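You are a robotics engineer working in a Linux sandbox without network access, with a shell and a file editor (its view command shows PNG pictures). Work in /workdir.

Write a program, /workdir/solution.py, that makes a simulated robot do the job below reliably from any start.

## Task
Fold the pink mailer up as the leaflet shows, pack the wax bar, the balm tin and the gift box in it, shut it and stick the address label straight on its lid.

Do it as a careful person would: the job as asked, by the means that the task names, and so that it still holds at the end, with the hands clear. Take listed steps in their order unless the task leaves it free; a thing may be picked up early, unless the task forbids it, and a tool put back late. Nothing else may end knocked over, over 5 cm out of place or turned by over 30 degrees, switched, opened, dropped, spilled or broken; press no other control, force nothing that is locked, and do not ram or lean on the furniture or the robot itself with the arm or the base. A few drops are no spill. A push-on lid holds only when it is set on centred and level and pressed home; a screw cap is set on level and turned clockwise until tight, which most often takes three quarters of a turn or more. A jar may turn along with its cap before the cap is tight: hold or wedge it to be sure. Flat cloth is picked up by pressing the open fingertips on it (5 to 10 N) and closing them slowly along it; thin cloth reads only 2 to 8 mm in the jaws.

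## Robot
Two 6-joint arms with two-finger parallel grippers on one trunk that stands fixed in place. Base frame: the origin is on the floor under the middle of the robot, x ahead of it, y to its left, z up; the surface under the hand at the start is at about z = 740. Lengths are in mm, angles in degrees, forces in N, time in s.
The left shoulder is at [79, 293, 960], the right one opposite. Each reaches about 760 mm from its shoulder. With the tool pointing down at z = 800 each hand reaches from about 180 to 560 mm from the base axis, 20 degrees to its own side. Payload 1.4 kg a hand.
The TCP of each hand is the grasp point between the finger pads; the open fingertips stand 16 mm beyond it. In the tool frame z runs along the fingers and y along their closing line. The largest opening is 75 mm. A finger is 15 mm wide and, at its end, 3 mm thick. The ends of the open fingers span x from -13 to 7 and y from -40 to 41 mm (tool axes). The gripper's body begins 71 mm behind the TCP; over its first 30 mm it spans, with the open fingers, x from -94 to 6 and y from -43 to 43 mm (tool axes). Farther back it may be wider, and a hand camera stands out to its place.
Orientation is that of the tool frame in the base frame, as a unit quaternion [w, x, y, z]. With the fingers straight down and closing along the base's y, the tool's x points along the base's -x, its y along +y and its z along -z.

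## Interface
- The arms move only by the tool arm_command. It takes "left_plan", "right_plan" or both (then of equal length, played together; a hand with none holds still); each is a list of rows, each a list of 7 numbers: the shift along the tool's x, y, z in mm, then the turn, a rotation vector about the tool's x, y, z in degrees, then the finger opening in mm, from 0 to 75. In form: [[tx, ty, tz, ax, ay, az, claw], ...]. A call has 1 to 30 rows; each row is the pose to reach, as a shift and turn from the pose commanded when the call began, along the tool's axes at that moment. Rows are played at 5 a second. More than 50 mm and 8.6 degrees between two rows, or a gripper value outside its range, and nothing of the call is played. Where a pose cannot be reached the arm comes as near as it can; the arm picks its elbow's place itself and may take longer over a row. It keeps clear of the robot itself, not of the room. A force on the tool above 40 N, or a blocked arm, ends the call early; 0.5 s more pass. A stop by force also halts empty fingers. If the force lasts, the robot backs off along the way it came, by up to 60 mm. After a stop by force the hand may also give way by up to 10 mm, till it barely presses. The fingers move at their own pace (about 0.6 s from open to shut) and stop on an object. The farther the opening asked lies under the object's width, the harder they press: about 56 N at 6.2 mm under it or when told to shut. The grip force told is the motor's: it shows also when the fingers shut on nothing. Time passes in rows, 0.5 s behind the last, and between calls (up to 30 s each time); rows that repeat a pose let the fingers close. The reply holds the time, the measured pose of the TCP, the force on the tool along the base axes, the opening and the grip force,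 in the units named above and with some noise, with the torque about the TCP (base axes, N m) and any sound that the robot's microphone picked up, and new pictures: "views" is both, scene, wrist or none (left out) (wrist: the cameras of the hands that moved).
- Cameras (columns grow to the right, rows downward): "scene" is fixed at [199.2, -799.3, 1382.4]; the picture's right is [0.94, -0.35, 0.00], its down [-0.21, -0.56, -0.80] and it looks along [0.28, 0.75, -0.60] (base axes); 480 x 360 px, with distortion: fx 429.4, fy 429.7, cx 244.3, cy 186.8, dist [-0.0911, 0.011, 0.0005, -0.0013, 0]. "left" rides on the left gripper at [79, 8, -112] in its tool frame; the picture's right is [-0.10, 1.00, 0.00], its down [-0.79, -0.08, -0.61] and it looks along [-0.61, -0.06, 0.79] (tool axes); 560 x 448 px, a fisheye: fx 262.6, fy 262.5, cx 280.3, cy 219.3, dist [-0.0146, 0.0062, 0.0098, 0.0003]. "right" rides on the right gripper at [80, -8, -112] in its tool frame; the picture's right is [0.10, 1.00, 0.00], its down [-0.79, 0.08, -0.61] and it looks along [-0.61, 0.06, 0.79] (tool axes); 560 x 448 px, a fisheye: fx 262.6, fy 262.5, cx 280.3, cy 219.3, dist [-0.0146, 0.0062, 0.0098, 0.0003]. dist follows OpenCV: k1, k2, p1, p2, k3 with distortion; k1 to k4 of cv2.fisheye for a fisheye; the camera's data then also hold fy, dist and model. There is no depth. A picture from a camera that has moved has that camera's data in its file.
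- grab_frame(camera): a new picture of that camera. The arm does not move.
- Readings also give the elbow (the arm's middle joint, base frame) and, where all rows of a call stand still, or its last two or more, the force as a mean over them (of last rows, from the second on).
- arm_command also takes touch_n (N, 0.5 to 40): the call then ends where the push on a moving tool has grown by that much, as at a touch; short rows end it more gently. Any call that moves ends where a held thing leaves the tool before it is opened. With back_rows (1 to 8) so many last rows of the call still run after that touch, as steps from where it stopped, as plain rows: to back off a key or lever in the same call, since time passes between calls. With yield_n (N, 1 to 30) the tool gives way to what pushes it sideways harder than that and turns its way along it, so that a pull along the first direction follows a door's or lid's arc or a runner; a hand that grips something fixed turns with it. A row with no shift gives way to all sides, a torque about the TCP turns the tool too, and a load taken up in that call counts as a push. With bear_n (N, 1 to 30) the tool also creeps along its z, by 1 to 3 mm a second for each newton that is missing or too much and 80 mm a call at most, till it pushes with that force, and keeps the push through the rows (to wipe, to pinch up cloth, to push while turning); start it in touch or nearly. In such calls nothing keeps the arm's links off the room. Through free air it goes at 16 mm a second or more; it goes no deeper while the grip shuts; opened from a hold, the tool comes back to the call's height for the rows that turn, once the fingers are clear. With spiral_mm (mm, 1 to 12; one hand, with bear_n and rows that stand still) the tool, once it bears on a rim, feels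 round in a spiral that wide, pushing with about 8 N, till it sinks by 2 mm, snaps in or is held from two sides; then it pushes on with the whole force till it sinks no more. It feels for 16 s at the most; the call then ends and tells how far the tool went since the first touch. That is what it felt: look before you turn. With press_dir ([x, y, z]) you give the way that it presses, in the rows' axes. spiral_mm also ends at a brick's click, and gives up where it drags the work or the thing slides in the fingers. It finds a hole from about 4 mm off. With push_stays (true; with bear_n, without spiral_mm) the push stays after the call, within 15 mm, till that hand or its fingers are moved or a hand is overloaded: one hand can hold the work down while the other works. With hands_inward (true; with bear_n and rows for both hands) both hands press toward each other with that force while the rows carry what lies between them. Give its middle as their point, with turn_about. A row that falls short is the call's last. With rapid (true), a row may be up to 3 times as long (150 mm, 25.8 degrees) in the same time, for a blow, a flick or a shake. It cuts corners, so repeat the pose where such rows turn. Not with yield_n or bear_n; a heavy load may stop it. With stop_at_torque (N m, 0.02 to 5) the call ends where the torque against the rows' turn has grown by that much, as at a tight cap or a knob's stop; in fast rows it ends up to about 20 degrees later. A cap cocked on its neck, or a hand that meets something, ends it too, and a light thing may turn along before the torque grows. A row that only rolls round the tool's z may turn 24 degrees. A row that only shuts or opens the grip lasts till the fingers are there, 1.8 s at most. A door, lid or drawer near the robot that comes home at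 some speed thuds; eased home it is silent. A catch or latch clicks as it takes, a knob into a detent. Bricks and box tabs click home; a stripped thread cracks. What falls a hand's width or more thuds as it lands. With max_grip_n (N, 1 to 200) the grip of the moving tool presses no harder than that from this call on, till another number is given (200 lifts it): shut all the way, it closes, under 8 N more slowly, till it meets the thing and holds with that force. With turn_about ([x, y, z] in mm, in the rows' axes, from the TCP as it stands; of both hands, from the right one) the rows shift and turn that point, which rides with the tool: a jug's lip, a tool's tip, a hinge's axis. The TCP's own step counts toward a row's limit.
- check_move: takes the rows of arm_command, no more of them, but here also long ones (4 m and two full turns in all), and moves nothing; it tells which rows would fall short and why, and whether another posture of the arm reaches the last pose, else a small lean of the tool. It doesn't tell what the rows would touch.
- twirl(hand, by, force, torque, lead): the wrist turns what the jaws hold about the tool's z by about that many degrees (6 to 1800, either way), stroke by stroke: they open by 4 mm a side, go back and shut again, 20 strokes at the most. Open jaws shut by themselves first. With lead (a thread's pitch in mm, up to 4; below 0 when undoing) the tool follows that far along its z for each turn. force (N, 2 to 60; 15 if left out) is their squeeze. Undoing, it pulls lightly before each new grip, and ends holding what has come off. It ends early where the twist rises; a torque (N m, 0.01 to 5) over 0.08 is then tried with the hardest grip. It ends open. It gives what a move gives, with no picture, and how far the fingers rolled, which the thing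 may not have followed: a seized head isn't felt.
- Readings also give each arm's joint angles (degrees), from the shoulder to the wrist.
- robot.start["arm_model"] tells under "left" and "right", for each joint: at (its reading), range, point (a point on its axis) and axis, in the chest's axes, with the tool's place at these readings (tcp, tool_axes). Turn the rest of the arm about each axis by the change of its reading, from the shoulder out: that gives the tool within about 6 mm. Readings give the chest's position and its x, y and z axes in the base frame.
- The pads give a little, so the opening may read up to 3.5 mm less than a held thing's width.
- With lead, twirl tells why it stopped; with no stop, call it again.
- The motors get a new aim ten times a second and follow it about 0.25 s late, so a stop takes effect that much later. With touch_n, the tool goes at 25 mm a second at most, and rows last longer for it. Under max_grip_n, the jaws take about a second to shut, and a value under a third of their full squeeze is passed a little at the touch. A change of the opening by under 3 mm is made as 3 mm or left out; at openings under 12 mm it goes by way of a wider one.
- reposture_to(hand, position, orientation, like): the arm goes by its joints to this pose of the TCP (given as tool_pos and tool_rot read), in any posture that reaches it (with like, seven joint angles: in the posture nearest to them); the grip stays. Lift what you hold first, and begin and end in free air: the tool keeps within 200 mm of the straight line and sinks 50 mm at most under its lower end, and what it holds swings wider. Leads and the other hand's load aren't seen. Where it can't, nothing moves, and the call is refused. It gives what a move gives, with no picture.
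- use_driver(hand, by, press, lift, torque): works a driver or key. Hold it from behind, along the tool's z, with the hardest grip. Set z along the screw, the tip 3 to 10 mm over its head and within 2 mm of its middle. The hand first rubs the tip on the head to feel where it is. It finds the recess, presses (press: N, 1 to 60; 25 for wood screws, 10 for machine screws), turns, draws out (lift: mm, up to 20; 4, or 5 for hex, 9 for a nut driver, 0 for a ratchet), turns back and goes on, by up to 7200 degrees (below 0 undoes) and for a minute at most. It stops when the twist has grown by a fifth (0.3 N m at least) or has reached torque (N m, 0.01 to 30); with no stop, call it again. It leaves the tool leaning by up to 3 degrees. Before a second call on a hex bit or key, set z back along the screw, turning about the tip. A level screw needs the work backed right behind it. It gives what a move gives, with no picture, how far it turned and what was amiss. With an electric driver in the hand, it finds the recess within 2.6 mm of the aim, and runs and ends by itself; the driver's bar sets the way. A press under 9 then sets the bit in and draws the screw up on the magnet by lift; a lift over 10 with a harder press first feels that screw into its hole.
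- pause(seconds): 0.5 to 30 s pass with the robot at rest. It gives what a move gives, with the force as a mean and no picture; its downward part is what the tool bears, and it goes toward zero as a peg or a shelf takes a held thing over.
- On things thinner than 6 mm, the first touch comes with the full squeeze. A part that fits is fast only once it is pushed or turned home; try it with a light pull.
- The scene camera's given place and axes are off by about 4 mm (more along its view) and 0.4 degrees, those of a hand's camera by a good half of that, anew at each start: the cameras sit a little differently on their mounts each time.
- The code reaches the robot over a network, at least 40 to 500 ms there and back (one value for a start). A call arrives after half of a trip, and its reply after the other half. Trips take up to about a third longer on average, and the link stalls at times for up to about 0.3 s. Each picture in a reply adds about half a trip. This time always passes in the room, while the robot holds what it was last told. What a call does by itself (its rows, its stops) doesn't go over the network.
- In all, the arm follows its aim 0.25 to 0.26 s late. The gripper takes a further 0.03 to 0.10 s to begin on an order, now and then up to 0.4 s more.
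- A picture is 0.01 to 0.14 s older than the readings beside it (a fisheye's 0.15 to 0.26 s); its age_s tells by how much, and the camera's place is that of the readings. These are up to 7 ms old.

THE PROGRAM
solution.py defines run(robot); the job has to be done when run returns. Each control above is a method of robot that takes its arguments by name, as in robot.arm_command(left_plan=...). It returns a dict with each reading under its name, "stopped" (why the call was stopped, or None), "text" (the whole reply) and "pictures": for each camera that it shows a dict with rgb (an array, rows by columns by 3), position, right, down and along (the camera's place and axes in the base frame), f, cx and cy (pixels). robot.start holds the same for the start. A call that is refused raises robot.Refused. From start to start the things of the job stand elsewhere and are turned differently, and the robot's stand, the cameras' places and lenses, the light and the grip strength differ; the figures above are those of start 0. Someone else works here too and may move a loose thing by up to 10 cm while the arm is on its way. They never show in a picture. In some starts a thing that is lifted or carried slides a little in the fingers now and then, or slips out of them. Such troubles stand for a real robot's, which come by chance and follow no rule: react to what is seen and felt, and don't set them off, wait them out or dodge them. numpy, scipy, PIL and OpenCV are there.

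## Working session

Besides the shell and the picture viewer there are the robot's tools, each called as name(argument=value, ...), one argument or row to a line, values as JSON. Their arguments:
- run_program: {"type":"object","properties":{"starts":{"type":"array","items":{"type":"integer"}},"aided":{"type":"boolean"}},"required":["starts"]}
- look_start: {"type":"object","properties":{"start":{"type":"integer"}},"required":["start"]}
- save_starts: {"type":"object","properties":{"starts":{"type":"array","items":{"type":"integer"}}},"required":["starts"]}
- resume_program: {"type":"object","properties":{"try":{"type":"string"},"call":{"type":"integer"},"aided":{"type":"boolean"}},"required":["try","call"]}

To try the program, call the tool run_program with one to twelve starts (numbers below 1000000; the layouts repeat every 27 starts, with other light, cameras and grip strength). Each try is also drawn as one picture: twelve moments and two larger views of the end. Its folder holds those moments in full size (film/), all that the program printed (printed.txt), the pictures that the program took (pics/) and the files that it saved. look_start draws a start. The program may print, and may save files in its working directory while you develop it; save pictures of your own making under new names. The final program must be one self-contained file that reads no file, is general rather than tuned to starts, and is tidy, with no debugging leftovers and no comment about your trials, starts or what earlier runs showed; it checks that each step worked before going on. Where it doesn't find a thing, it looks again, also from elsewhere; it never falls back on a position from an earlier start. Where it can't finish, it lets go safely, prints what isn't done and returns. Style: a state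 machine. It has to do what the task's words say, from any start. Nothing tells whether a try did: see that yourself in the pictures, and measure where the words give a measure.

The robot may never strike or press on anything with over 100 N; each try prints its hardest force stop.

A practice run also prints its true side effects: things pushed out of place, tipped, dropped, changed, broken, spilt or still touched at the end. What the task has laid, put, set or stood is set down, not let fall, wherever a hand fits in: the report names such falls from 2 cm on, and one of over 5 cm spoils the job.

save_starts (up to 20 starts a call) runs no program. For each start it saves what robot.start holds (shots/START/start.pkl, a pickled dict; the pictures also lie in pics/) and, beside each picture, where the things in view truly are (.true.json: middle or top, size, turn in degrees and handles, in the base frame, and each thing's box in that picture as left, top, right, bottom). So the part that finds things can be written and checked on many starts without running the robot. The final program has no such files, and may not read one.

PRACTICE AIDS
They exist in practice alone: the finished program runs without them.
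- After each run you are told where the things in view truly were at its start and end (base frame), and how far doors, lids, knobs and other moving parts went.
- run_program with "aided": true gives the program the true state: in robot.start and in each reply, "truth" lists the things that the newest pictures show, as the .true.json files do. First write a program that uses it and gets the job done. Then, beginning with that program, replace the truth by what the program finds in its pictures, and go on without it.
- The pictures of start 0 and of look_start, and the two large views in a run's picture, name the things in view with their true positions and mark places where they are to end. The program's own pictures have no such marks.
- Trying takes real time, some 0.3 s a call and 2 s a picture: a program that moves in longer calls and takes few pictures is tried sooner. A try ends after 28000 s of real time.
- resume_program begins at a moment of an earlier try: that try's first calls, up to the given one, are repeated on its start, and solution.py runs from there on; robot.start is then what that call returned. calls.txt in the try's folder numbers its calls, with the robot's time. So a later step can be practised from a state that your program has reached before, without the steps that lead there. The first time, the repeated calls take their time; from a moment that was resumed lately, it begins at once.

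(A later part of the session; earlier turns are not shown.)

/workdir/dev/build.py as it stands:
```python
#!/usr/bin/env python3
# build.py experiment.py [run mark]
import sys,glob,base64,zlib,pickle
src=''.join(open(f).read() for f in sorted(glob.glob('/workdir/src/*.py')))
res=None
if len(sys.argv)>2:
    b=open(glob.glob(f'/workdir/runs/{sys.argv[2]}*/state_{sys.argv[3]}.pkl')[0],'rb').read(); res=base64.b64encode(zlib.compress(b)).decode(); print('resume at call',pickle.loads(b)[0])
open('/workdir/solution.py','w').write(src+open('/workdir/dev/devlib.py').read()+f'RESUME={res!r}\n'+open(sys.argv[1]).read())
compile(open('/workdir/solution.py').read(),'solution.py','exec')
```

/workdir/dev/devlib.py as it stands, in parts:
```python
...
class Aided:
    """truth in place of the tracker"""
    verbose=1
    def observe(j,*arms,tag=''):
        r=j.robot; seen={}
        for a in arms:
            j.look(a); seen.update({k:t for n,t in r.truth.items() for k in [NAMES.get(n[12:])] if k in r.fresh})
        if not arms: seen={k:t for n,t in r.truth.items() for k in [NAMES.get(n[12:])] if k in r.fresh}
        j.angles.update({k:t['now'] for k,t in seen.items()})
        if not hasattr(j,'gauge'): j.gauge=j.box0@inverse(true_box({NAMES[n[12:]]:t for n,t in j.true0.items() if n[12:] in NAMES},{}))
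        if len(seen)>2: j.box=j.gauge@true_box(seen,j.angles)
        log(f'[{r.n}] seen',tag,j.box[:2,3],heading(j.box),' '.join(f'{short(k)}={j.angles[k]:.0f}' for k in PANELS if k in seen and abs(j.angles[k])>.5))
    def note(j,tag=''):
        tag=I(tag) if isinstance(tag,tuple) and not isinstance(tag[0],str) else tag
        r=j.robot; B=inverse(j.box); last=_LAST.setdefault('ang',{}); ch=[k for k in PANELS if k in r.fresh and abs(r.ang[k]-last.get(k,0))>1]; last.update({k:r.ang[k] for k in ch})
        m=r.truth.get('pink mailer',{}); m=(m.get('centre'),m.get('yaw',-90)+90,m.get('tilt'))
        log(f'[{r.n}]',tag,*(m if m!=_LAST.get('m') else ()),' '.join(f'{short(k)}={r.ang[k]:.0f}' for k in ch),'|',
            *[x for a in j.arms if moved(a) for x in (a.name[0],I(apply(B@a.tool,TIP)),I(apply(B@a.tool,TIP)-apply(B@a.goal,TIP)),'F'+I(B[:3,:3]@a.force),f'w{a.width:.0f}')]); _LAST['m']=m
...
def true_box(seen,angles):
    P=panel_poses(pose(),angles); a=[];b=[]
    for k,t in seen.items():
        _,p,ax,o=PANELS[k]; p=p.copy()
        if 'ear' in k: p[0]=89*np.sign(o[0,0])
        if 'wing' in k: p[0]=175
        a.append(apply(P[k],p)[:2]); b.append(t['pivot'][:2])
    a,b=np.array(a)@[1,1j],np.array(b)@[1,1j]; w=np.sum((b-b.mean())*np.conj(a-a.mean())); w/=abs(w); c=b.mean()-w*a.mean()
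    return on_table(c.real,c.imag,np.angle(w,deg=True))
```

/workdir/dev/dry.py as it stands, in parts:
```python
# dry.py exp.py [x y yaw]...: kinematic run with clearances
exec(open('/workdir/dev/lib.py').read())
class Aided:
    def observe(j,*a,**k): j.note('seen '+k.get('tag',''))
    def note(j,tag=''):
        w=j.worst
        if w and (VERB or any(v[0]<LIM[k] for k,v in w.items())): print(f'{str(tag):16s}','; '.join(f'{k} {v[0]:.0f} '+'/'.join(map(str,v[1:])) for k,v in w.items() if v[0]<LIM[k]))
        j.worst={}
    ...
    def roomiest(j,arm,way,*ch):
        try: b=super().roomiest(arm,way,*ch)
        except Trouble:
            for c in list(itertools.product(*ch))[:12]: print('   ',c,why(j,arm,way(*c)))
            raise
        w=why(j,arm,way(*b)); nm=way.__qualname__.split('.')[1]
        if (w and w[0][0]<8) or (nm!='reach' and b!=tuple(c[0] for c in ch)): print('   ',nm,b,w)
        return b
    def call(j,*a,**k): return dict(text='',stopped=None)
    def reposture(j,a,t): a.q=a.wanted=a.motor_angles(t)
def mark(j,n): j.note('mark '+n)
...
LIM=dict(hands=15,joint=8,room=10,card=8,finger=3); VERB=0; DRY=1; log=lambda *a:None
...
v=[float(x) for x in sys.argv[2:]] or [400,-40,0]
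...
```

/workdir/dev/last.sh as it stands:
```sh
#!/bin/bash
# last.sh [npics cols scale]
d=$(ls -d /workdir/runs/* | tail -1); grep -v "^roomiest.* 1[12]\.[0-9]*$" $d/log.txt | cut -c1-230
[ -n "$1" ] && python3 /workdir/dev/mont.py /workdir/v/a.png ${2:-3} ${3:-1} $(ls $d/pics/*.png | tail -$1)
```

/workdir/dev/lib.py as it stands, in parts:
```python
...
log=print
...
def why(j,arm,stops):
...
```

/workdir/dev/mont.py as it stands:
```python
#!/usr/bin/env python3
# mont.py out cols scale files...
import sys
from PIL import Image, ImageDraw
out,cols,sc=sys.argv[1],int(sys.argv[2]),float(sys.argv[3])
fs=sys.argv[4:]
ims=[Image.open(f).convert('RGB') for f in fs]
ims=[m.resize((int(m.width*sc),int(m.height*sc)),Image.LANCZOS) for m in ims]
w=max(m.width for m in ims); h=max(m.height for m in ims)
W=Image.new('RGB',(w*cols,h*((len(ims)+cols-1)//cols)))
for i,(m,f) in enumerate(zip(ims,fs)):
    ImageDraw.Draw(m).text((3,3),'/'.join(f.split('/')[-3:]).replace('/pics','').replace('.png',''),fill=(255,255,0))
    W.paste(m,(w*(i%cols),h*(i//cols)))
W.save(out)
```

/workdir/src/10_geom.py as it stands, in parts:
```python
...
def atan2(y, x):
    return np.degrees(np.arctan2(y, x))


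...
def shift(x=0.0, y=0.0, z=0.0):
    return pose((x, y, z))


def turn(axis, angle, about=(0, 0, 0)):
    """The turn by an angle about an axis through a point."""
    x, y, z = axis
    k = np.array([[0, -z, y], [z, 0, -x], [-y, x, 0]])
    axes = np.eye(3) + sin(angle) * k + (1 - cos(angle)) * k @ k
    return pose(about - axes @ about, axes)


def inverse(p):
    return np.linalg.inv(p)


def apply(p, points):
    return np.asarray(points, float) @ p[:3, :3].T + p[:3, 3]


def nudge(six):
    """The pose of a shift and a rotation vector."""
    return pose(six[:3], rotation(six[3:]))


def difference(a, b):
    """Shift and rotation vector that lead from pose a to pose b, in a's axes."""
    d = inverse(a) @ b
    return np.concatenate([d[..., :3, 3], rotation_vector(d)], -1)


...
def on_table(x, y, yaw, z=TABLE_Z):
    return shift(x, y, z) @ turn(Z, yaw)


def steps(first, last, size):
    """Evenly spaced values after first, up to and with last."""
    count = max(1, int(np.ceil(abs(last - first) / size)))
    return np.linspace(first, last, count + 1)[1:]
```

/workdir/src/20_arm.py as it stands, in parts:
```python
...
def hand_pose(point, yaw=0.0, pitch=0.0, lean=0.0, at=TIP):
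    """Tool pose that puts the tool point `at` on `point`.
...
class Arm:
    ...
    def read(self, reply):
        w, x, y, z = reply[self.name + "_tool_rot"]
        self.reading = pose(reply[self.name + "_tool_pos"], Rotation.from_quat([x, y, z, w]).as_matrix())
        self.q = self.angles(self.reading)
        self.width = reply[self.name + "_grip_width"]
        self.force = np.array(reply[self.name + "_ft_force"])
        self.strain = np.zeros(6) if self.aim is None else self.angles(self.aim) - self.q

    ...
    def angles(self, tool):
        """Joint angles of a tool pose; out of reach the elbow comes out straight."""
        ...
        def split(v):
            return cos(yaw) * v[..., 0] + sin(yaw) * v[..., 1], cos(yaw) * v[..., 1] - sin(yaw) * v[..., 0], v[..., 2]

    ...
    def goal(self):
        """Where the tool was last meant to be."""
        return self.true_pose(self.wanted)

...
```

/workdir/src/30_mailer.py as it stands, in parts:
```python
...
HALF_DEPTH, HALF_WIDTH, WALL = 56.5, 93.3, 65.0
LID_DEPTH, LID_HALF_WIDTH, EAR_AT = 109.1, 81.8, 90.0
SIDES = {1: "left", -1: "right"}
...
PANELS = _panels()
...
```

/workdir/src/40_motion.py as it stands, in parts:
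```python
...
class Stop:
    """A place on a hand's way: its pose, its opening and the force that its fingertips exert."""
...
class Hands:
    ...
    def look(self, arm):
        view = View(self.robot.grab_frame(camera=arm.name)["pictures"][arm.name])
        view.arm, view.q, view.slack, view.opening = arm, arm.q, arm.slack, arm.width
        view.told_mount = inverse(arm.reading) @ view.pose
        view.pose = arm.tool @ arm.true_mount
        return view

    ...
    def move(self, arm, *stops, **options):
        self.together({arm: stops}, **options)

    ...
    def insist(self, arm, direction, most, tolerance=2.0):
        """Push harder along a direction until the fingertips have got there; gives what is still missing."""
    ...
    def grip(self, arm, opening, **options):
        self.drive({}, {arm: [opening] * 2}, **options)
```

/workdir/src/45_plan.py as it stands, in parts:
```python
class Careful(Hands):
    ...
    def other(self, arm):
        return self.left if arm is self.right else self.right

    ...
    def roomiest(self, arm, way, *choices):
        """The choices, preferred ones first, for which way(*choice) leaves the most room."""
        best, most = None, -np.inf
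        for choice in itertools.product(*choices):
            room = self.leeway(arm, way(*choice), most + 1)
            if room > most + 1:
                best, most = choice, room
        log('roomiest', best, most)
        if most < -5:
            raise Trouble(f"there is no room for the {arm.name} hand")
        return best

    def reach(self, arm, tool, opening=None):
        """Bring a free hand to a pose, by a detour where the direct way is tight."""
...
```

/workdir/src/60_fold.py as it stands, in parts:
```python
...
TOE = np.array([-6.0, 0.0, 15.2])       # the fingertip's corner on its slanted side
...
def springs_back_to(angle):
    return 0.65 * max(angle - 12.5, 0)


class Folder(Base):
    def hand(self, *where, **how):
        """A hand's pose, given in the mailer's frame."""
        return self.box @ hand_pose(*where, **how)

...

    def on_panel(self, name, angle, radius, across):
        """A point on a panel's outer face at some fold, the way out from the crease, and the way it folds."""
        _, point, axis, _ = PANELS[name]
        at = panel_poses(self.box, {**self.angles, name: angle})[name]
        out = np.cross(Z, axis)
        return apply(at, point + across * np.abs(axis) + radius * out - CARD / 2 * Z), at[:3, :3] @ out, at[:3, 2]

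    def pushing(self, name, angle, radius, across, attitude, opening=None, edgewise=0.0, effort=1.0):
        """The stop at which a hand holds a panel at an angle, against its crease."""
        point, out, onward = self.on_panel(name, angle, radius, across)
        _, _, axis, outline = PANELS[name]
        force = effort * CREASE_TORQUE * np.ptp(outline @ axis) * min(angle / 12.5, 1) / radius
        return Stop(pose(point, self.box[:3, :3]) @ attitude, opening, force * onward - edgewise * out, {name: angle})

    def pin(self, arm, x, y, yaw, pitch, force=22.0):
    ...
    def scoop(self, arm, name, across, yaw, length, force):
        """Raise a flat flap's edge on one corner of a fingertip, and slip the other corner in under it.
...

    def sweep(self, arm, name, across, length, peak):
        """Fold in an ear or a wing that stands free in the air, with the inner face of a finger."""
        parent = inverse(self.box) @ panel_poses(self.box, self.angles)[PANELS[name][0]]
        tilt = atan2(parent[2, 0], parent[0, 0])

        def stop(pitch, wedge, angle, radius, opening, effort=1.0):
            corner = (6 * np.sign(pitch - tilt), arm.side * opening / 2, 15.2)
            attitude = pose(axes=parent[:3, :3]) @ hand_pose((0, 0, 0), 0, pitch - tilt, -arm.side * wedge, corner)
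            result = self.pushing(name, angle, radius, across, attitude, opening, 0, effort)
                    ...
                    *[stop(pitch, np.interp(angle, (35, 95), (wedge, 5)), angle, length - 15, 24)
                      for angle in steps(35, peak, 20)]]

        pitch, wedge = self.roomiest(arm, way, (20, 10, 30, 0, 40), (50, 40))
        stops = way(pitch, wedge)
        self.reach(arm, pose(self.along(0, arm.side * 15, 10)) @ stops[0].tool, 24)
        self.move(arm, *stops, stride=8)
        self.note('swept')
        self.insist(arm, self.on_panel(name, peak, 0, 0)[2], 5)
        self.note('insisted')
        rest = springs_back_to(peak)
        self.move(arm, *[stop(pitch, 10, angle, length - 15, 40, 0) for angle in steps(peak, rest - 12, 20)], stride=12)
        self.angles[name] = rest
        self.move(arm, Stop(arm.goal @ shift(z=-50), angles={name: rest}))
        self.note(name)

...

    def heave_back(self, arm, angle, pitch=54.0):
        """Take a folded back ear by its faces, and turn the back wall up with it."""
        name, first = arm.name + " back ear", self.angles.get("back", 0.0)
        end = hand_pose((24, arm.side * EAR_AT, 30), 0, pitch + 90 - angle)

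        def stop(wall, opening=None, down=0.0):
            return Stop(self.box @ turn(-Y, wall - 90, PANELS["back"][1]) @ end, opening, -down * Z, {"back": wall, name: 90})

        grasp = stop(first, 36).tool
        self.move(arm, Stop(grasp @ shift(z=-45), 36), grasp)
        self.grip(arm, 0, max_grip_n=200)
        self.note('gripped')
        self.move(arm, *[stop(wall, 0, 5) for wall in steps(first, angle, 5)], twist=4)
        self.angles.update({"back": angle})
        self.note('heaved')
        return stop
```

```bash
cd /workdir && python3 - <<'E'
s=open('src/60_fold.py').read()
s=s[:s.index('    def heave_back')]
s=s.replace('''    def on_panel(self, name, angle, radius, across):''','''    def on_panel(self, name, angle, radius, across, **others):''')
s=s.replace("{**self.angles, name: angle})[name]\n        out","{**self.angles, **others, name: angle})[name]\n        out")
s=s.replace("edgewise=0.0, effort=1.0):\n        \"\"\"The stop","edgewise=0.0, effort=1.0, **others):\n        \"\"\"The stop")
s=s.replace("self.on_panel(name, angle, radius, across)\n","self.on_panel(name, angle, radius, across, **others)\n")
s=s.replace("force * onward - edgewise * out, {name: angle})","force * onward - edgewise * out,\n                    {**others, name: angle})")
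s=s.replace("return 0.65 * max","return 0.56 * max")
s=s.replace("def sweep(self, arm, name, across, length, peak):","def sweep(self, arm, name, across, length, peak, seconds=0.5):")
s=s.replace("""        self.insist(arm, self.on_panel(name, peak, 0, 0)[2], 5)
""","""        self.insist(arm, self.on_panel(name, peak, 0, 0)[2], 5)
        self.call("pause", seconds=seconds)
""")
s+='''    def on_ear(self, arm, lead, wall, opening=None, down=0.0, box=None):
        """The stop of a hand that holds its back ear by the faces; the wall's angle exceeds its pitch by lead."""
        upright = hand_pose((24, arm.side * EAR_AT, 30), 0, 90 - lead)
        return Stop((self.box if box is None else box) @ turn(-Y, wall - 90, PANELS["back"][1]) @ upright,
                    opening, -down * Z, {"back": wall, arm.name + " back ear": 90})

    def take_ear(self, arm):
        def way(lead):
            grasp = self.on_ear(arm, lead, self.angles.get("back", 0), 36)
            return [Stop(grasp.tool @ shift(z=-40), 36, angles=grasp.angles), grasp]

        lead, = self.roomiest(arm, way, range(40, -31, -5))
        self.reach(arm, way(lead)[0].tool, 36)
        self.move(arm, way(lead)[1])
        self.grip(arm, 0, max_grip_n=45)
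        self.note('gripped')
        return lead

    def heave(self, arm, lead, angle, box=None, down=6.0):
        """Turn the back wall by the ear that a hand holds, and slide the mailer."""
        first, box = self.angles.get("back", 0), self.box if box is None else box
        parts = steps(0, 1, 5 / max(abs(angle - first), 10))
        self.move(arm, *[self.on_ear(arm, lead, first + part * (angle - first), None, down,
                                     self.box @ nudge(part * difference(self.box, box))) for part in parts],
                  stride=10, twist=4)
        self.angles["back"], self.box = angle, box
        self.note('heaved')

    def let_go(self, arm, opening=36, rise=45):
        self.move(arm, Stop(arm.tool))
        self.grip(arm, opening)
        self.move(arm, arm.goal @ shift(z=-rise))

    def raise_side(self, arm):
        name = arm.name + " outer"
        stop = self.scoop(arm, name, 0, 0, SIDE_FLAP, 3.5)
        self.move(arm, stop(12, 134, 8, 35, 38, 3), stop(24, 132, 4, 35, 42, 2), stop(38, 128, 0, 35, 45, 1),
                  stop(55, 120, 0, 35, 45, 0, 40), *[stop(angle, 112, 0, 35, 45, 0, 40) for angle in (70, 85, 100)],
                  stride=9)
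        self.note('side up')
        self.move(arm, *[stop(angle, radius, 0, 35, 45, 0, 40, 0) for angle, radius in ((80, 115), (60, 122), (40, 135), (40, 160))])
        self.angles[name] = springs_back_to(90)
        self.note(name)

    def roll_side(self, arm):
        """Roll a side wall down over the ears with one finger while the other backs it, and pinch it home."""
        side = arm.name

        def stop(outer, roll, lean, opening, effort=1.0):
            attitude = hand_pose((0, 0, 0), 0, 25, -arm.side * lean, (5, -arm.side * opening / 2, 15.2))
            return self.pushing(side + " inner", roll / 2, 42, -15, attitude, opening, 0, effort,
                                **{side + " outer": outer, side + " top": roll / 2})

        outer, roll = self.angles[side + " outer"], self.angles.get(side + " top", 0) + self.angles.get(side + " inner", 0)
        first = stop(outer - 10, roll, 55, 10, 0)
        self.reach(arm, first.tool @ shift(z=-45), 10)
        self.move(arm, first, *[stop(angle, roll + 10, 50, 10) for angle in steps(outer, 90, 20)], stride=12)
        self.note('upright')
        for r, lean, opening in ((45, 35, 50), (70, 22, 56), (95, 12, 54), (120, 4, 46), (140, 0, 37), (160, 0, 25), (175, 0, 15)):
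            self.move(arm, stop(90, r, lean, opening), stride=6)
            self.observe(self.other(arm))
            self.note(r)
        self.move(arm, stop(90, 180, 0, 10, 0))
        self.grip(arm, 0, max_grip_n=30)
        self.note('pinched')
'''
open('src/60_fold.py','w').write(s)
s=open('src/30_mailer.py').read()
s=s.replace("LID_DEPTH, LID_HALF_WIDTH, EAR_AT = 109.1, 81.8, 90.0","LID_DEPTH, LID_HALF_WIDTH, EAR_AT, SIDE_FLAP = 109.1, 81.8, 90.0, 133.9")
open('src/30_mailer.py','w').write(s)
E
cat > exp/e10.py <<'E'
class Job(Aided,Folder): pass
def experiment(j):
    L,R=j.arms
    if DRY:
        j.angles={'front':72,'right front ear':72,'right back ear':72}; j.reposture(L,j.hand((-20,170,110),-70,20)); j.reposture(R,j.hand((77,-93,33),0,20))
    j.move(R,R.goal@shift(z=-40))
    lead=j.take_ear(R); j.heave(R,lead,25,on_table(370,j.box[1,3],0)); j.observe(L)
    j.sweep(L,'left front ear',-85,51.7,135,15)
    for i in range(3): j.observe(L); j.call('pause',seconds=6)
    j.observe(R); j.sweep(L,'left back ear',85,51.7,135,5);  j.observe(L,R)
    j.heave(R,lead,min(lead+54,48)); j.observe(L); mark(j,'ears')
    j.take_ear(L); j.let_go(R); j.observe(R); j.lead=j.take_ear(R); j.let_go(L); j.reach(L,j.hand((-20,200,110),-30,20),60)
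    j.heave(R,j.lead,90,on_table(400,j.box[1,3],0),10); j.observe(L,R); mark(j,'back')
    j.raise_side(L); j.observe(L,R); mark(j,'side')
    j.roll_side(L); j.observe(L,R); mark(j,'rolled')
    j.grip(L,40); j.observe(L,R)
E
python3 dev/dry.py exp/e10.py 400 -30 0 428 -135 0 400 10 0
```

```text
===== 400.0 -30.0 0.0
    take_ear (0,) []
    sweep (10, 50) []
heaved           card 7 camera/front/r/4
gripped          card 7 camera/front/r/swing
seen             card 7 camera/front/r/0; finger -2 tip -1/right back ear/r/0
heaved           card -5 camera/front/r/8; finger -2 tip -1/left back ear/l/0
edge             card 7 plate/right front ear/r/swing; finger -0 finger -1/right front ear/r/swing
under            room 5 finger 1/items/l/1; card 7 plate/right front ear/r/0; finger -2 tip 1/left inner/l/2
side up          card 7 plate/right front ear/r/0; finger -2 tip 1/left inner/l/1
left outer       card 7 plate/right front ear/r/0; finger -1 tip 1/left inner/l/1
upright          card 7 plate/right front ear/r/swing; finger -0 finger -1/right front ear/r/swing
seen             card 7 plate/right front ear/r/0; finger -0 finger -1/right front ear/r/0
seen             card 7 plate/right front ear/r/0; finger -0 finger -1/right front ear/r/0
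seen             card 7 plate/right front ear/r/0; finger -0 finger -1/right front ear/r/0
seen             card 7 plate/right front ear/r/0; finger -0 finger -1/right front ear/r/0
seen             card 7 plate/right front ear/r/0; finger -0 finger -1/right front ear/r/0
seen             card 7 plate/right front ear/r/0; finger -1 finger 1/left front ear/l/0
seen             card 7 plate/right front ear/r/0; finger -3 finger 1/left front ear/l/0
pinched          card 7 plate/right front ear/r/0; finger -2 finger 1/left front ear/l/0
===== 428.0 -135.0 0.0
    take_ear (0,) []
heaved           card 7 camera/front/r/4
gripped          card 7 camera/front/r/swing
seen             card 7 camera/front/r/0; finger -2 tip -1/right back ear/r/0
heaved           card -5 camera/front/r/8; finger -2 tip -1/left back ear/l/0
edge             card 7 plate/right front ear/r/swing; finger -0 finger -1/right front ear/r/swing
under            room 5 finger 1/items/l/1; card 7 plate/right front ear/r/0; finger -2 tip 1/left inner/l/2
side up          card 7 plate/right front ear/r/0; finger -2 tip 1/left inner/l/1
left outer       card 7 plate/right front ear/r/0; finger -1 tip 1/left inner/l/1
upright          card 7 plate/right front ear/r/swing; finger -0 finger -1/right front ear/r/swing
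seen             card 7 plate/right front ear/r/0; finger -0 finger -1/right front ear/r/0
seen             card 7 plate/right front ear/r/0; finger -0 finger -1/right front ear/r/0
seen             card 7 plate/right front ear/r/0; finger -0 finger -1/right front ear/r/0
seen             card 7 plate/right front ear/r/0; finger -0 finger -1/right front ear/r/0
seen             card 7 plate/right front ear/r/0; finger -0 finger -1/right front ear/r/0
seen             card 7 plate/right front ear/r/0; finger -1 finger 1/left front ear/l/0
seen             card 7 plate/right front ear/r/0; finger -3 finger 1/left front ear/l/0
pinched          card 7 plate/right front ear/r/0; finger -2 finger 1/left front ear/l/0
===== 400.0 10.0 0.0
    take_ear (0,) []
heaved           card 7 camera/front/r/4
gripped          card 7 camera/front/r/swing
seen             card 7 camera/front/r/0; finger -2 tip -1/right back ear/r/0
heaved           card -5 camera/front/r/8; finger -2 tip -1/left back ear/l/0
edge             card 7 plate/right front ear/r/swing; finger -0 finger -1/right front ear/r/swing
under            room 5 finger 1/items/l/1; card 7 plate/right front ear/r/0; finger -2 tip 1/left inner/l/2
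side up          card 7 plate/right front ear/r/0; finger -2 tip 1/left inner/l/1
left outer       card 7 plate/right front ear/r/0; finger -1 tip 1/left inner/l/1
upright          card 7 plate/right front ear/r/swing; finger -0 finger -1/right front ear/r/swing
seen             card 7 plate/right front ear/r/0; finger -0 finger -1/right front ear/r/0
seen             card 7 plate/right front ear/r/0; finger -0 finger -1/right front ear/r/0
seen             card 7 plate/right front ear/r/0; finger -0 finger -1/right front ear/r/0
seen             card 7 plate/right front ear/r/0; finger -0 finger -1/right front ear/r/0
seen             card 7 plate/right front ear/r/0; finger -0 finger -1/right front ear/r/0
seen             card 7 plate/right front ear/r/0; finger -1 finger 1/left front ear/l/0
seen             card 7 plate/right front ear/r/0; finger -3 finger 1/left front ear/l/0
pinched          card 7 plate/right front ear/r/0; finger -2 finger 1/left front ear/l/0
```

```bash
cd /workdir && sed -i 's/hand_pose((24, arm.side \* EAR_AT, 30), 0, 90 - lead)/hand_pose((28, arm.side * EAR_AT, 33), 0, 90 - lead)/' src/60_fold.py && python3 - <<'E'
s=open('/workdir/dev/dry.py').read()
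s=s.replace("""if w and (VERB or any(v[0]<LIM[k] for k,v in w.items())): print(f'{str(tag):16s}','; '.join(f'{k} {v[0]:.0f} '+'/'.join(map(str,v[1:])) for k,v in w.items() if v[0]<LIM[k]))""",
"""old=j.__dict__.setdefault('told',set()); new={(k,round(v[0]/2),*v[1:-1]):f'{k} {v[0]:.0f} '+'/'.join(map(str,v[1:])) for k,v in w.items() if v[0]<LIM[k]}
        if set(new)-old: print(f'{str(tag):16s}','; '.join(t for k,t in new.items() if k not in old))
        old|=set(new)""")
open('/workdir/dev/dry.py','w').write(s)
E
python3 dev/build.py exp/e10.py 025 ear
```

```text
resume at call 83
```

resume_program(
  try="025_start13",
  call=83,
  aided=true,
)

```text
start 13: the program ran to its end; ended at 368 s after 57 calls; force stops 0; side effects: order box right back ear is still touched; picture: runs/026_start13/film.png
truly, at the start (base frame, mm): pink mailer middle [380.0, -39.0, 741.0], turned -100.0 degrees; wax bar middle [434.0, 320.0, 753.0], turned -90.0 degrees; pink mailer inside top [384.0, -39.0, 743.0], turned -100.0 degrees; balm tin middle [346.0, 315.0, 753.0], turned -79.0 degrees; gift box middle [522.0, 325.0, 753.0], turned -83.0 degrees; address label middle [439.0, -390.0, 815.0], turned -100.0 degrees; pink mailer left inner wall middle [415.0, 155.0, 741.0], turned to 0.0 degrees (shut 90.0, open 0.0); pink mailer left wall top middle [409.0, 121.0, 741.0], turned to 0.0 degrees (shut 90.0, open 0.0); pink mailer left front ear middle [315.0, 90.0, 741.0], turned to -0.0 degrees (shut 90.0, open 0.0); order tray middle [434.0, 320.0, 744.0], turned -87.0 degrees; pink mailer left outer wall middle [403.0, 85.0, 741.0], turned to -0.0 degrees (shut 90.0, open 0.0); label feeder middle [476.0, -396.0, 777.0], turned -100.0 degrees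; pink mailer left back ear middle [487.0, 59.0, 741.0], turned to 0.0 degrees (shut 90.0, open 0.0); pink mailer right inner wall middle [345.0, -233.0, 741.0], turned to 0.0 degrees (shut 90.0, open 0.0); pink mailer front wall middle [293.0, -23.0, 741.0], turned to 0.0 degrees (shut 90.0, open 0.0); pink mailer right wall top middle [351.0, -198.0, 741.0], turned to 0.0 degrees (shut 90.0, open 0.0)
truly, at the end (base frame, mm): pink mailer middle [376.0, -55.0, 741.0], turned -79.0 degrees; wax bar middle [434.0, 320.0, 753.0], turned -90.0 degrees; pink mailer inside top [379.0, -54.0, 743.0], turned -79.0 degrees; balm tin middle [346.0, 315.0, 753.0], turned -79.0 degrees; gift box middle [522.0, 325.0, 753.0], turned -83.0 degrees; address label middle [439.0, -390.0, 815.0], turned -100.0 degrees; pink mailer right back ear middle [423.0, -133.0, 773.0], turned to 100.3 degrees (shut 90.0, open 0.0); pink mailer right outer wall middle [399.0, -179.0, 742.0], turned to 0.0 degrees (shut 90.0, open 0.0); pink mailer right front ear middle [350.0, -159.0, 779.0], turned to 71.5 degrees (shut 90.0, open 0.0); pink mailer left inner wall middle [345.0, 106.0, 816.0], turned to 1.4 degrees (shut 90.0, open 0.0); pink mailer right wall top middle [406.0, -214.0, 742.0], turned to 0.0 degrees (shut 90.0, open 0.0); pink mailer back wall middle [431.0, -44.0, 774.0], turned to 89.4 degrees (shut 90.0, open 0.0); pink mailer right lid wing middle [452.0, -148.0, 862.0], turned to 0.0 degrees (shut 90.0, open 0.0); pink mailer left wall top middle [348.0, 88.0, 786.0], turned to 16.8 degrees (shut 90.0, open 0.0); pink mailer front wall middle [310.0, -67.0, 772.0], turned to 71.1 degrees (shut 90.0, open 0.0); pink mailer lid middle [433.0, -44.0, 861.0], turned to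 -0.4 degrees (shut 90.0, open 0.0)
truly, parts that move: pink mailer left inner wall turns from 90 (shut) to 0 (open) degrees: 0 at the start, 0 to 7.5 on the way, 1.4 at the end; pink mailer left wall top turns from 90 (shut) to 0 (open) degrees: 0 at the start, 0 to 30.3 on the way, 16.8 at the end; pink mailer left front ear turns from 90 (shut) to 0 (open) degrees: -0 at the start, -13.2 to 138.6 on the way, 82.4 at the end; pink mailer left outer wall turns from 90 (shut) to 0 (open) degrees: -0 at the start, -0 to 2.3 on the way, 2.3 at the end; pink mailer left back ear turns from 90 (shut) to 0 (open) degrees: 0 at the start, 0 to 139.1 on the way, 80.7 at the end; pink mailer right inner wall turns from 90 (shut) to 0 (open) degrees: 0 at the start, 0 to 0 on the way, -0 at the end; pink mailer front wall turns from 90 (shut) to 0 (open) degrees: 0 at the start, 0 to 141.3 on the way, 71.1 at the end; pink mailer right wall top turns from 90 (shut) to 0 (open) degrees: 0 at the start, 0 to 0 on the way, 0 at the end
CRASH
```

```bash
cd /workdir && dev/last.sh 12 4 0.7
```

```text
[87] gripped [399.0, -37.0, 742.0] -3.0 0 RFE=72 RBE=91 | l (-20,172,109) (-1,2,-1) F(2,-1,0) w74 r (88,-91,27) (0,-1,-3) F(0,-1,4) w2
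[88] heaved [365.0, -36.0, 741.0] -1.0 0 back=24 | r (71,-93,38) (-2,-3,-3) F(2,0,4) w2
[89] seen  [366.3 -32.3] -1.27 back=24 RFE=72 RBE=90
[91] swept [363.0, -37.0, 741.0] -1.0 0 front=71 LFE=138 | l (-34,47,41) (-1,-6,1) F(0,3,0) w24
[92] insisted  |
[94] left front ear LFE=83 | l (-46,93,87) (0,0,-1) F(0,0,-1) w40
[95] seen  [364.2 -33.3] -0.39 front=71 back=23 LFE=83 RFE=72 RBE=90 RO=1
[97] seen  [364.2 -33.3] -0.39 front=71 back=23 LFE=83 RFE=72 RBE=90 RO=1
[99] seen  [364.1 -33.3] -0.43 front=71 back=23 LFE=83 RFE=72 RBE=90 RO=1
[101] seen  [364.  -33.2] -0.46 front=71 back=23 LFE=83 RFE=72 RBE=90 RO=1
[103] swept [360.0, -43.0, 744.0] 0.0 2 LBE=113 RBE=94 RO=2 | l (67,66,31) (1,13,-7) F(-3,5,0) w24 r (76,-93,37) (-4,-8,-3) F(1,-1,3) w2
[105] insisted [361.0, -43.0, 741.0] -1.0 0 LBE=139 RBE=92 RO=1 | l (68,49,32) (2,-4,-5) F(-2,2,0) w24
[107] left back ear LBE=81 | l (55,100,91) (0,-1,0) F(0,0,-1) w40
[109] seen  [362.7 -39.4] -0.52 back=23 LFE=82 LBE=81 RFE=72 RBE=92 RO=1
[110] heaved [354.0, -46.0, 741.0] -2.0 0 back=46 RBE=90 | r (53,-92,43) (-3,-2,-1) F(1,0,6) w2
[111] seen  [355.4 -42. ] -1.56 back=46 LFE=82 LBE=81 RFE=72 RBE=90
== mark ears 111 t 298.0
[114] gripped [354.0, -44.0, 741.0] -2.0 0 LBE=90 | l (57,90,43) (-1,0,-1) F(-1,0,0) w2
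[118] seen  [355.2 -40.8] -1.62 back=46 LFE=82 LBE=89 RFE=72 RBE=73
[123] gripped [354.0, -45.0, 742.0] -2.0 0  | r (58,-89,42) (0,1,-2) F(0,0,1) w2
[128] heaved [374.0, -53.0, 742.0] 9.0 0 back=89 RBE=98 | l (-60,200,110) (-1,-1,0) F(1,-2,0) w60 r (22,-86,34) (-6,4,1) F(-7,-1,18) w2
[130] seen  [375.9 -49.1] 9.41 front=71 back=89 RFE=72 RBE=98
== mark back 130 t 337.0
[135] edge [376.0, -54.0, 741.0] 10.0 0  | l (-12,198,4) (-2,0,1) F(-1,4,0) w60 r (35,-84,34) (-3,5,1) F(-4,0,16) w2
[136] under [375.0, -55.0, 742.0] 11.0 0 LO=2 RBE=100 | l (-7,199,20) (-5,-1,-2) F(-3,5,4) w60
[137] side up [375.0, -55.0, 741.0] 11.0 0 LT=30 LI=8 | l (-3,57,129) (2,-2,5) F(-2,2,1) w39
[138] left outer LT=17 LI=1 | l (-5,201,114) (0,1,-1) F(1,0,-2) w39
[140] seen  [377.1 -50.7] 10.88 front=71 back=89 LT=17 LI=1 RFE=72 RBE=100
== mark side 140 t 366.7
roomiest (0, 0, 0) -7.97
Traceback (most recent call last):
  File "solution.py", line 1191, in run
    try: experiment(j)
  File "solution.py", line 1243, in experiment
    j.roll_side(L); j.observe(L,R); mark(j,'rolled')
  File "solution.py", line 1130, in roll_side
    self.reach(arm, first.tool @ shift(z=-45), 10)
  File "solution.py", line 880, in reach
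    for corner in corners(*self.roomiest(arm, way, (0, 60, 130), (0, 60), (0, 80))):
  File "solution.py", line 864, in roomiest
    raise Trouble(f"there is no room for the {arm.name} hand")
<run_path>.Trouble: there is no room for the left hand

real 285.96 cpu 4.09 pics 13
```

View /workdir/v/a.png

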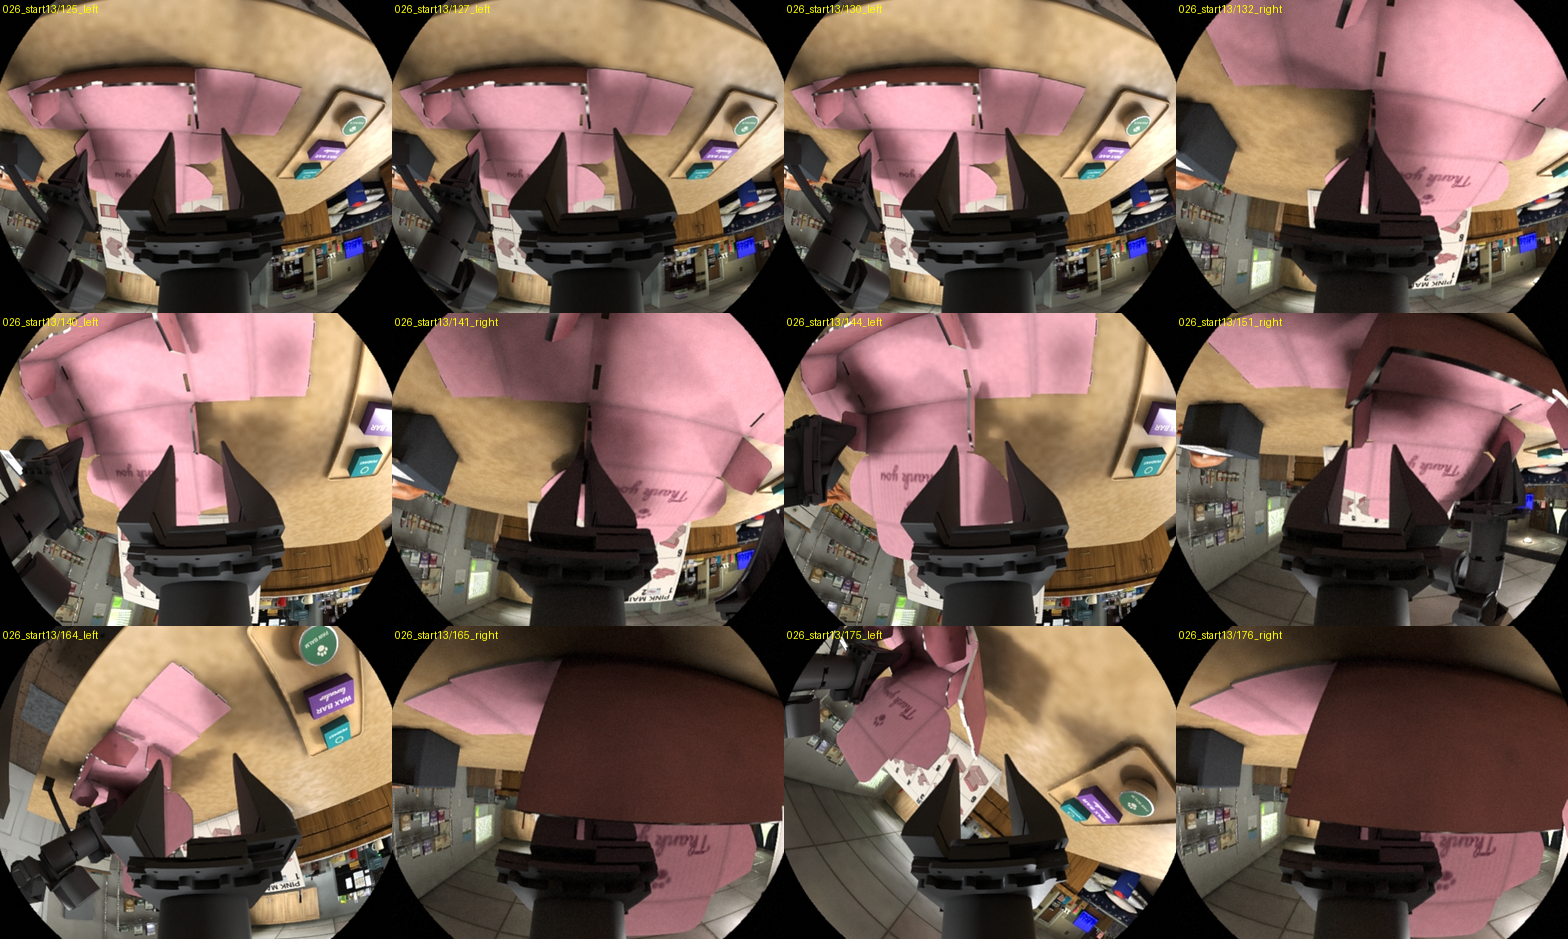

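```bash
cd /workdir && python3 - <<'E'
s=open('dev/lib.py').read()
w=s[s.index('def why'):]
d=open('dev/devlib.py').read()
d+=w
d=d.replace("""    verbose=1
""","""    verbose=1
    def roomiest(j,arm,way,*ch):
        try: b=super().roomiest(arm,way,*ch)
        except Trouble:
            for c in list(itertools.product(*ch))[:4]: log('   ',c,why(j,arm,way(*c)))
            raise
        w=why(j,arm,way(*b)); nm=way.__qualname__.split('.')[1]
        if (w and w[0][0]<6) or (nm!='reach' and b!=tuple(c[0] for c in ch)): log('   ',nm,b,w)
        return b
""")
d=d.replace("""        if not hasattr(j,'gauge')""","""        for k,t in seen.items():
            par=PANELS[k][0]
            if par not in seen and par[-5:]=='outer' and len(seen)>2:
                B=true_box({n:u for n,u in seen.items() if not(n.startswith(par[:-5]) and n[-3:] in('top','ner'))},j.angles); q=apply(inverse(B),t['pivot'])
                j.angles[par]=r.ang[par]=atan2(q[2]-1.5,abs(q[1])-93.3); log('  (derived',par,j.angles[par])
        if not hasattr(j,'gauge')""")
open('dev/devlib.py','w').write(d)
s=open('src/45_plan.py').read()
s=s.replace("        log('roomiest', best, most)\n","")
open('src/45_plan.py','w').write(s)
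E
cat > exp/e10.py <<'E'
class Job(Aided,Folder): pass
def experiment(j):
    L,R=j.arms
    j.take_ear(L); j.let_go(R); j.observe(R); j.lead=j.take_ear(R); j.let_go(L); j.reach(L,j.hand((-20,200,110),-30,20),60)
    j.heave(R,j.lead,46,on_table(400,j.box[1,3],0),4); j.observe(L)
    j.heave(R,j.lead,90,None,6); j.observe(L); mark(j,'back')
    j.raise_side(L); j.observe(L); mark(j,'side')
    j.roll_side(L); j.observe(L); mark(j,'rolled')
    j.grip(L,40); j.observe(L)
E
sed -i 's/            self.observe(self.other(arm))/            self.look(arm)/' src/60_fold.py
python3 dev/build.py exp/e10.py 026 ears
```

```text
resume at call 111
```

resume_program(
  try="026_start13",
  call=111,
  aided=true,
)

```text
start 13: the program ran to its end; ended at 404 s after 50 calls; force stops 0; side effects: order box right back ear is still touched; order box left side is still touched; order box left inner is still touched; picture: runs/027_start13/film.png
truly, at the start (base frame, mm): pink mailer middle [380.0, -39.0, 741.0], turned -100.0 degrees; wax bar middle [434.0, 320.0, 753.0], turned -90.0 degrees; pink mailer inside top [384.0, -39.0, 743.0], turned -100.0 degrees; balm tin middle [346.0, 315.0, 753.0], turned -79.0 degrees; gift box middle [522.0, 325.0, 753.0], turned -83.0 degrees; address label middle [439.0, -390.0, 815.0], turned -100.0 degrees; pink mailer left inner wall middle [415.0, 155.0, 741.0], turned to 0.0 degrees (shut 90.0, open 0.0); pink mailer left wall top middle [409.0, 121.0, 741.0], turned to 0.0 degrees (shut 90.0, open 0.0); pink mailer left front ear middle [315.0, 90.0, 741.0], turned to -0.0 degrees (shut 90.0, open 0.0); order tray middle [434.0, 320.0, 744.0], turned -87.0 degrees; pink mailer left outer wall middle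 [403.0, 85.0, 741.0], turned to -0.0 degrees (shut 90.0, open 0.0); label feeder middle [476.0, -396.0, 777.0], turned -100.0 degrees; pink mailer left back ear middle [487.0, 59.0, 741.0], turned to 0.0 degrees (shut 90.0, open 0.0); pink mailer right inner wall middle [345.0, -233.0, 741.0], turned to 0.0 degrees (shut 90.0, open 0.0); pink mailer front wall middle [293.0, -23.0, 741.0], turned to 0.0 degrees (shut 90.0, open 0.0); pink mailer right wall top middle [351.0, -198.0, 741.0], turned to 0.0 degrees (shut 90.0, open 0.0)
truly, at the end (base frame, mm): pink mailer middle [362.0, -50.0, 741.0], turned -90.0 degrees; wax bar middle [434.0, 320.0, 753.0], turned -90.0 degrees; pink mailer inside top [366.0, -50.0, 743.0], turned -90.0 degrees; balm tin middle [346.0, 315.0, 753.0], turned -79.0 degrees; gift box middle [522.0, 325.0, 753.0], turned -83.0 degrees; address label middle [439.0, -390.0, 815.0], turned -100.0 degrees; pink mailer right back ear middle [394.0, -140.0, 773.0], turned to 89.9 degrees (shut 90.0, open 0.0); pink mailer left inner wall middle [362.0, 17.0, 791.0], turned to 94.2 degrees (shut 90.0, open 0.0); pink mailer left wall top middle [362.0, 43.0, 809.0], turned to 38.1 degrees (shut 90.0, open 0.0); pink mailer left outer wall middle [362.0, 44.0, 774.0], turned to 88.1 degrees (shut 90.0, open 0.0); pink mailer left front ear middle [321.0, 40.0, 778.0], turned to 88.8 degrees (shut 90.0, open 0.0); pink mailer right outer wall middle [363.0, -176.0, 742.0], turned to 0.1 degrees (shut 90.0, open 0.0); pink mailer right front ear middle [320.0, -148.0, 778.0], turned to 71.5 degrees (shut 90.0, open 0.0); pink mailer right wall top middle [363.0, -212.0, 742.0], turned to -0.0 degrees (shut 90.0, open 0.0); pink mailer right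 lid wing middle [420.0, -156.0, 862.0], turned to 0.0 degrees (shut 90.0, open 0.0); pink mailer front wall middle [297.0, -50.0, 772.0], turned to 73.5 degrees (shut 90.0, open 0.0)
truly, parts that move: pink mailer left inner wall turns from 90 (shut) to 0 (open) degrees: 0 at the start, 0 to 116.2 on the way, 94.2 at the end; pink mailer left wall top turns from 90 (shut) to 0 (open) degrees: 0 at the start, 0 to 64 on the way, 38.1 at the end; pink mailer left front ear turns from 90 (shut) to 0 (open) degrees: -0 at the start, -0.7 to 138.6 on the way, 88.8 at the end; pink mailer left outer wall turns from 90 (shut) to 0 (open) degrees: -0 at the start, -0 to 89.9 on the way, 88.1 at the end; pink mailer left back ear turns from 90 (shut) to 0 (open) degrees: 0 at the start, 0 to 139.1 on the way, 89.4 at the end; pink mailer right inner wall turns from 90 (shut) to 0 (open) degrees: 0 at the start, 0 to 0 on the way, -0 at the end; pink mailer front wall turns from 90 (shut) to 0 (open) degrees: 0 at the start, 0 to 73.5 on the way, 73.5 at the end; pink mailer right wall top turns from 90 (shut) to 0 (open) degrees: 0 at the start, 0 to 0 on the way, -0 at the end
```

```bash
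cd /workdir && dev/last.sh 12 4 0.7
```

```text
[114] gripped [353.0, -45.0, 741.0] -2.0 0 back=46 LFE=82 LBE=90 RFE=72 RBE=90 | l (58,90,43) (0,0,-1) F(-1,1,1) w2 r (62,-87,43) (-4,-1,-1) F(2,0,3) w2
[118] seen  [355.  -41.1] -1.46 back=46 LFE=82 LBE=89 RFE=72 RBE=73
[123] gripped [353.0, -45.0, 742.0] -2.0 0  | r (59,-89,43) (1,1,0) F(0,1,1) w2
[128] heaved [363.0, -49.0, 741.0] 1.0 0 back=40 | l (-60,200,109) (0,0,-1) F(1,-2,-1) w60 r (28,-92,43) (-30,-2,-1) F(-4,0,5) w2
  (derived left outer 0.44
[129] seen  [364.2 -45.5] 0.75 back=40 RFE=72 RBE=90
[130] heaved [363.0, -49.0, 741.0] -1.0 0 front=71 back=89 | r (29,-89,35) (1,1,2) F(-1,0,8) w2
[131] seen  [364.4 -45.4] -0.5 front=71 back=89 RFE=72 RBE=89
== mark back 131 t 341.9
[136] edge  | l (-11,199,4) (-1,2,1) F(-1,4,3) w60
[137] under [362.0, -51.0, 741.0] 0.0 0 LO=2 | l (-7,200,21) (-5,0,-1) F(0,5,0) w60
[138] side up [361.0, -51.0, 741.0] 1.0 0 LT=38 LI=8 | l (-5,57,127) (0,-2,3) F(-1,2,1) w39
[139] left outer LT=21 LI=1 | l (-4,201,113) (0,0,-2) F(-1,-1,-2) w39
  (derived left outer 38.68
[140] seen  [363.1 -47.3] 0.88 front=71 back=90 LT=21 LI=1 RFE=72 RBE=90
== mark side 140 t 371.4
[142] upright LFE=89 LO=89 LT=32 LI=5 | l (-17,72,106) (-6,-3,-1) F(-1,3,1) w10
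[144] 45 LFE=91 LT=39 LI=8 | l (-13,77,94) (-2,-7,3) F(-1,1,1) w50
[146] 70 LFE=96 LO=90 LT=55 LI=13 | l (-12,71,81) (-2,-6,2) F(-1,1,2) w56
[148] 95 [362.0, -51.0, 741.0] 1.0 0 LO=88 LT=64 LI=30 | l (-12,69,66) (-2,-4,0) F(0,1,2) w53
[150] 120 LFE=89 LT=49 LI=79 | l (-12,77,50) (-1,4,-1) F(-2,1,2) w46
[152] 140 [362.0, -50.0, 741.0] 1.0 0 LT=40 LI=97 | l (-10,78,45) (0,0,5) F(-1,0,5) w36
[154] 160 [362.0, -50.0, 741.0] 0.0 0 LO=90 LT=36 LI=111 | l (-9,81,43) (1,-2,12) F(-3,-1,14) w27
[156] 175 LI=115 | l (-9,83,43) (2,-6,16) F(-3,-4,7) w22
[158] pinched LT=39 | l (-10,84,43) (1,-6,16) F(-2,4,8) w21
[159] seen  [364.2 -46.4] 0.37 LFE=89 LBE=90 LO=90 LT=39 LI=114 RFE=72 RBE=90
== mark rolled 159 t 401.0
[161] seen  [364.2 -46.5] 0.37 LFE=89 LBE=89 LO=88 LT=38 LI=94 RFE=72 RBE=90
real 210.25 cpu 3.67 pics 13
```

```bash
cd /workdir && python3 - <<'E'
s=open('src/60_fold.py').read()
s=s.replace('''    def sweep(self''','''    def right_front(self, arm):
        """Push the front wall upright again."""
        attitude = hand_pose((0, 0, 0), -arm.side * 90, 30, arm.side * 30, TOE - arm.side * 10 * Y)
        stops = [self.pushing("front", angle, 48, arm.side * 65, attitude, 20, 0, effort)
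                 for angle, effort in ((58, 0), (75, 0), (93, 1))]
        self.reach(arm, stops[0].tool @ shift(z=-40), 20)
        self.move(arm, *stops, stride=8)
        self.call("pause", seconds=2)
        self.note('pushed')
        self.move(arm, stops[1], stops[0], stops[0].tool @ shift(z=-40), stride=8)
        self.note('front')

    def sweep(self''')
s=s.replace("            self.look(arm)\n","")
open('src/60_fold.py','w').write(s)
E
cat > exp/e10.py <<'E'
class Job(Aided,Folder): pass
def experiment(j):
    L,R=j.arms
    if DRY:
        j.angles={'front':72,'back':90,**{f'{a} {b} ear':80 for a in('left','right') for b in('front','back')}}; j.reposture(L,j.hand((-60,200,110),-30,20)); j.reposture(R,j.on_ear(R,40,90).tool); R.opening=2
    j.right_front(L); j.observe(L)
    j.raise_side(L); j.observe(L); mark(j,'side')
    j.roll_side(L); j.observe(L); mark(j,'rolled')
    j.grip(L,40); j.observe(L)
E
python3 dev/dry.py exp/e10.py 364 -45 0; python3 dev/build.py exp/e10.py 027 back
```

```text
===== 364.0 -45.0 0.0
pushed           finger -3 tip -1/right back ear/r/swing
under            room 5 finger 1/items/l/1
95               card 8 knuckles/left wing/l/0
resume at call 131
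```

resume_program(
  try="027_start13",
  call=131,
  aided=true,
)

```text
start 13: the program ran to its end; ended at 414 s after 28 calls; force stops 0; side effects: order box right back ear is still touched; picture: runs/028_start13/film.png
truly, at the start (base frame, mm): pink mailer middle [380.0, -39.0, 741.0], turned -100.0 degrees; wax bar middle [434.0, 320.0, 753.0], turned -90.0 degrees; pink mailer inside top [384.0, -39.0, 743.0], turned -100.0 degrees; balm tin middle [346.0, 315.0, 753.0], turned -79.0 degrees; gift box middle [522.0, 325.0, 753.0], turned -83.0 degrees; address label middle [439.0, -390.0, 815.0], turned -100.0 degrees; pink mailer left inner wall middle [415.0, 155.0, 741.0], turned to 0.0 degrees (shut 90.0, open 0.0); pink mailer left wall top middle [409.0, 121.0, 741.0], turned to 0.0 degrees (shut 90.0, open 0.0); pink mailer left front ear middle [315.0, 90.0, 741.0], turned to -0.0 degrees (shut 90.0, open 0.0); order tray middle [434.0, 320.0, 744.0], turned -87.0 degrees; pink mailer left outer wall middle [403.0, 85.0, 741.0], turned to -0.0 degrees (shut 90.0, open 0.0); label feeder middle [476.0, -396.0, 777.0], turned -100.0 degrees; pink mailer left back ear middle [487.0, 59.0, 741.0], turned to 0.0 degrees (shut 90.0, open 0.0); pink mailer right inner wall middle [345.0, -233.0, 741.0], turned to 0.0 degrees (shut 90.0, open 0.0); pink mailer front wall middle [293.0, -23.0, 741.0], turned to 0.0 degrees (shut 90.0, open 0.0); pink mailer right wall top middle [351.0, -198.0, 741.0], turned to 0.0 degrees (shut 90.0, open 0.0)
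truly, at the end (base frame, mm): pink mailer middle [372.0, -45.0, 741.0], turned -96.0 degrees; wax bar middle [434.0, 320.0, 753.0], turned -90.0 degrees; pink mailer inside top [376.0, -46.0, 743.0], turned -96.0 degrees; balm tin middle [346.0, 315.0, 753.0], turned -79.0 degrees; gift box middle [522.0, 325.0, 753.0], turned -83.0 degrees; address label middle [439.0, -390.0, 815.0], turned -100.0 degrees; pink mailer right back ear middle [394.0, -140.0, 773.0], turned to 84.0 degrees (shut 90.0, open 0.0); pink mailer left front ear middle [337.0, 52.0, 780.0], turned to 82.6 degrees (shut 90.0, open 0.0); pink mailer left back ear middle [414.0, 45.0, 773.0], turned to 80.8 degrees (shut 90.0, open 0.0); pink mailer right outer wall middle [359.0, -170.0, 742.0], turned to 0.2 degrees (shut 90.0, open 0.0); pink mailer left outer wall middle [385.0, 80.0, 744.0], turned to 5.2 degrees (shut 90.0, open 0.0); pink mailer right front ear middle [316.0, -138.0, 779.0], turned to 71.5 degrees (shut 90.0, open 0.0); pink mailer left wall top middle [389.0, 115.0, 749.0], turned to 29.0 degrees (shut 90.0, open 0.0); pink mailer right wall top middle [356.0, -206.0, 742.0], turned to -0.0 degrees (shut 90.0, open 0.0); pink mailer right lid wing middle [418.0, -157.0, 862.0], turned to 0.0 degrees (shut 90.0, open 0.0); pink mailer back wall middle [429.0, -51.0, 774.0], turned to 89.8 degrees (shut 90.0, open 0.0)
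truly, parts that move: pink mailer left inner wall turns from 90 (shut) to 0 (open) degrees: 0 at the start, -1.2 to 0.5 on the way, -0.7 at the end; pink mailer left wall top turns from 90 (shut) to 0 (open) degrees: 0 at the start, 0 to 29 on the way, 29 at the end; pink mailer left front ear turns from 90 (shut) to 0 (open) degrees: -0 at the start, -0 to 90.7 on the way, 82.6 at the end; pink mailer left outer wall turns from 90 (shut) to 0 (open) degrees: -0 at the start, -0 to 5.2 on the way, 5.2 at the end; pink mailer left back ear turns from 90 (shut) to 0 (open) degrees: 0 at the start, 0 to 89.5 on the way, 80.8 at the end; pink mailer right inner wall turns from 90 (shut) to 0 (open) degrees: 0 at the start, 0 to 0 on the way, -0 at the end; pink mailer front wall turns from 90 (shut) to 0 (open) degrees: 0 at the start, 0 to 92.4 on the way, 66.5 at the end; pink mailer right wall top turns from 90 (shut) to 0 (open) degrees: 0 at the start, 0 to 0 on the way, -0 at the end
```

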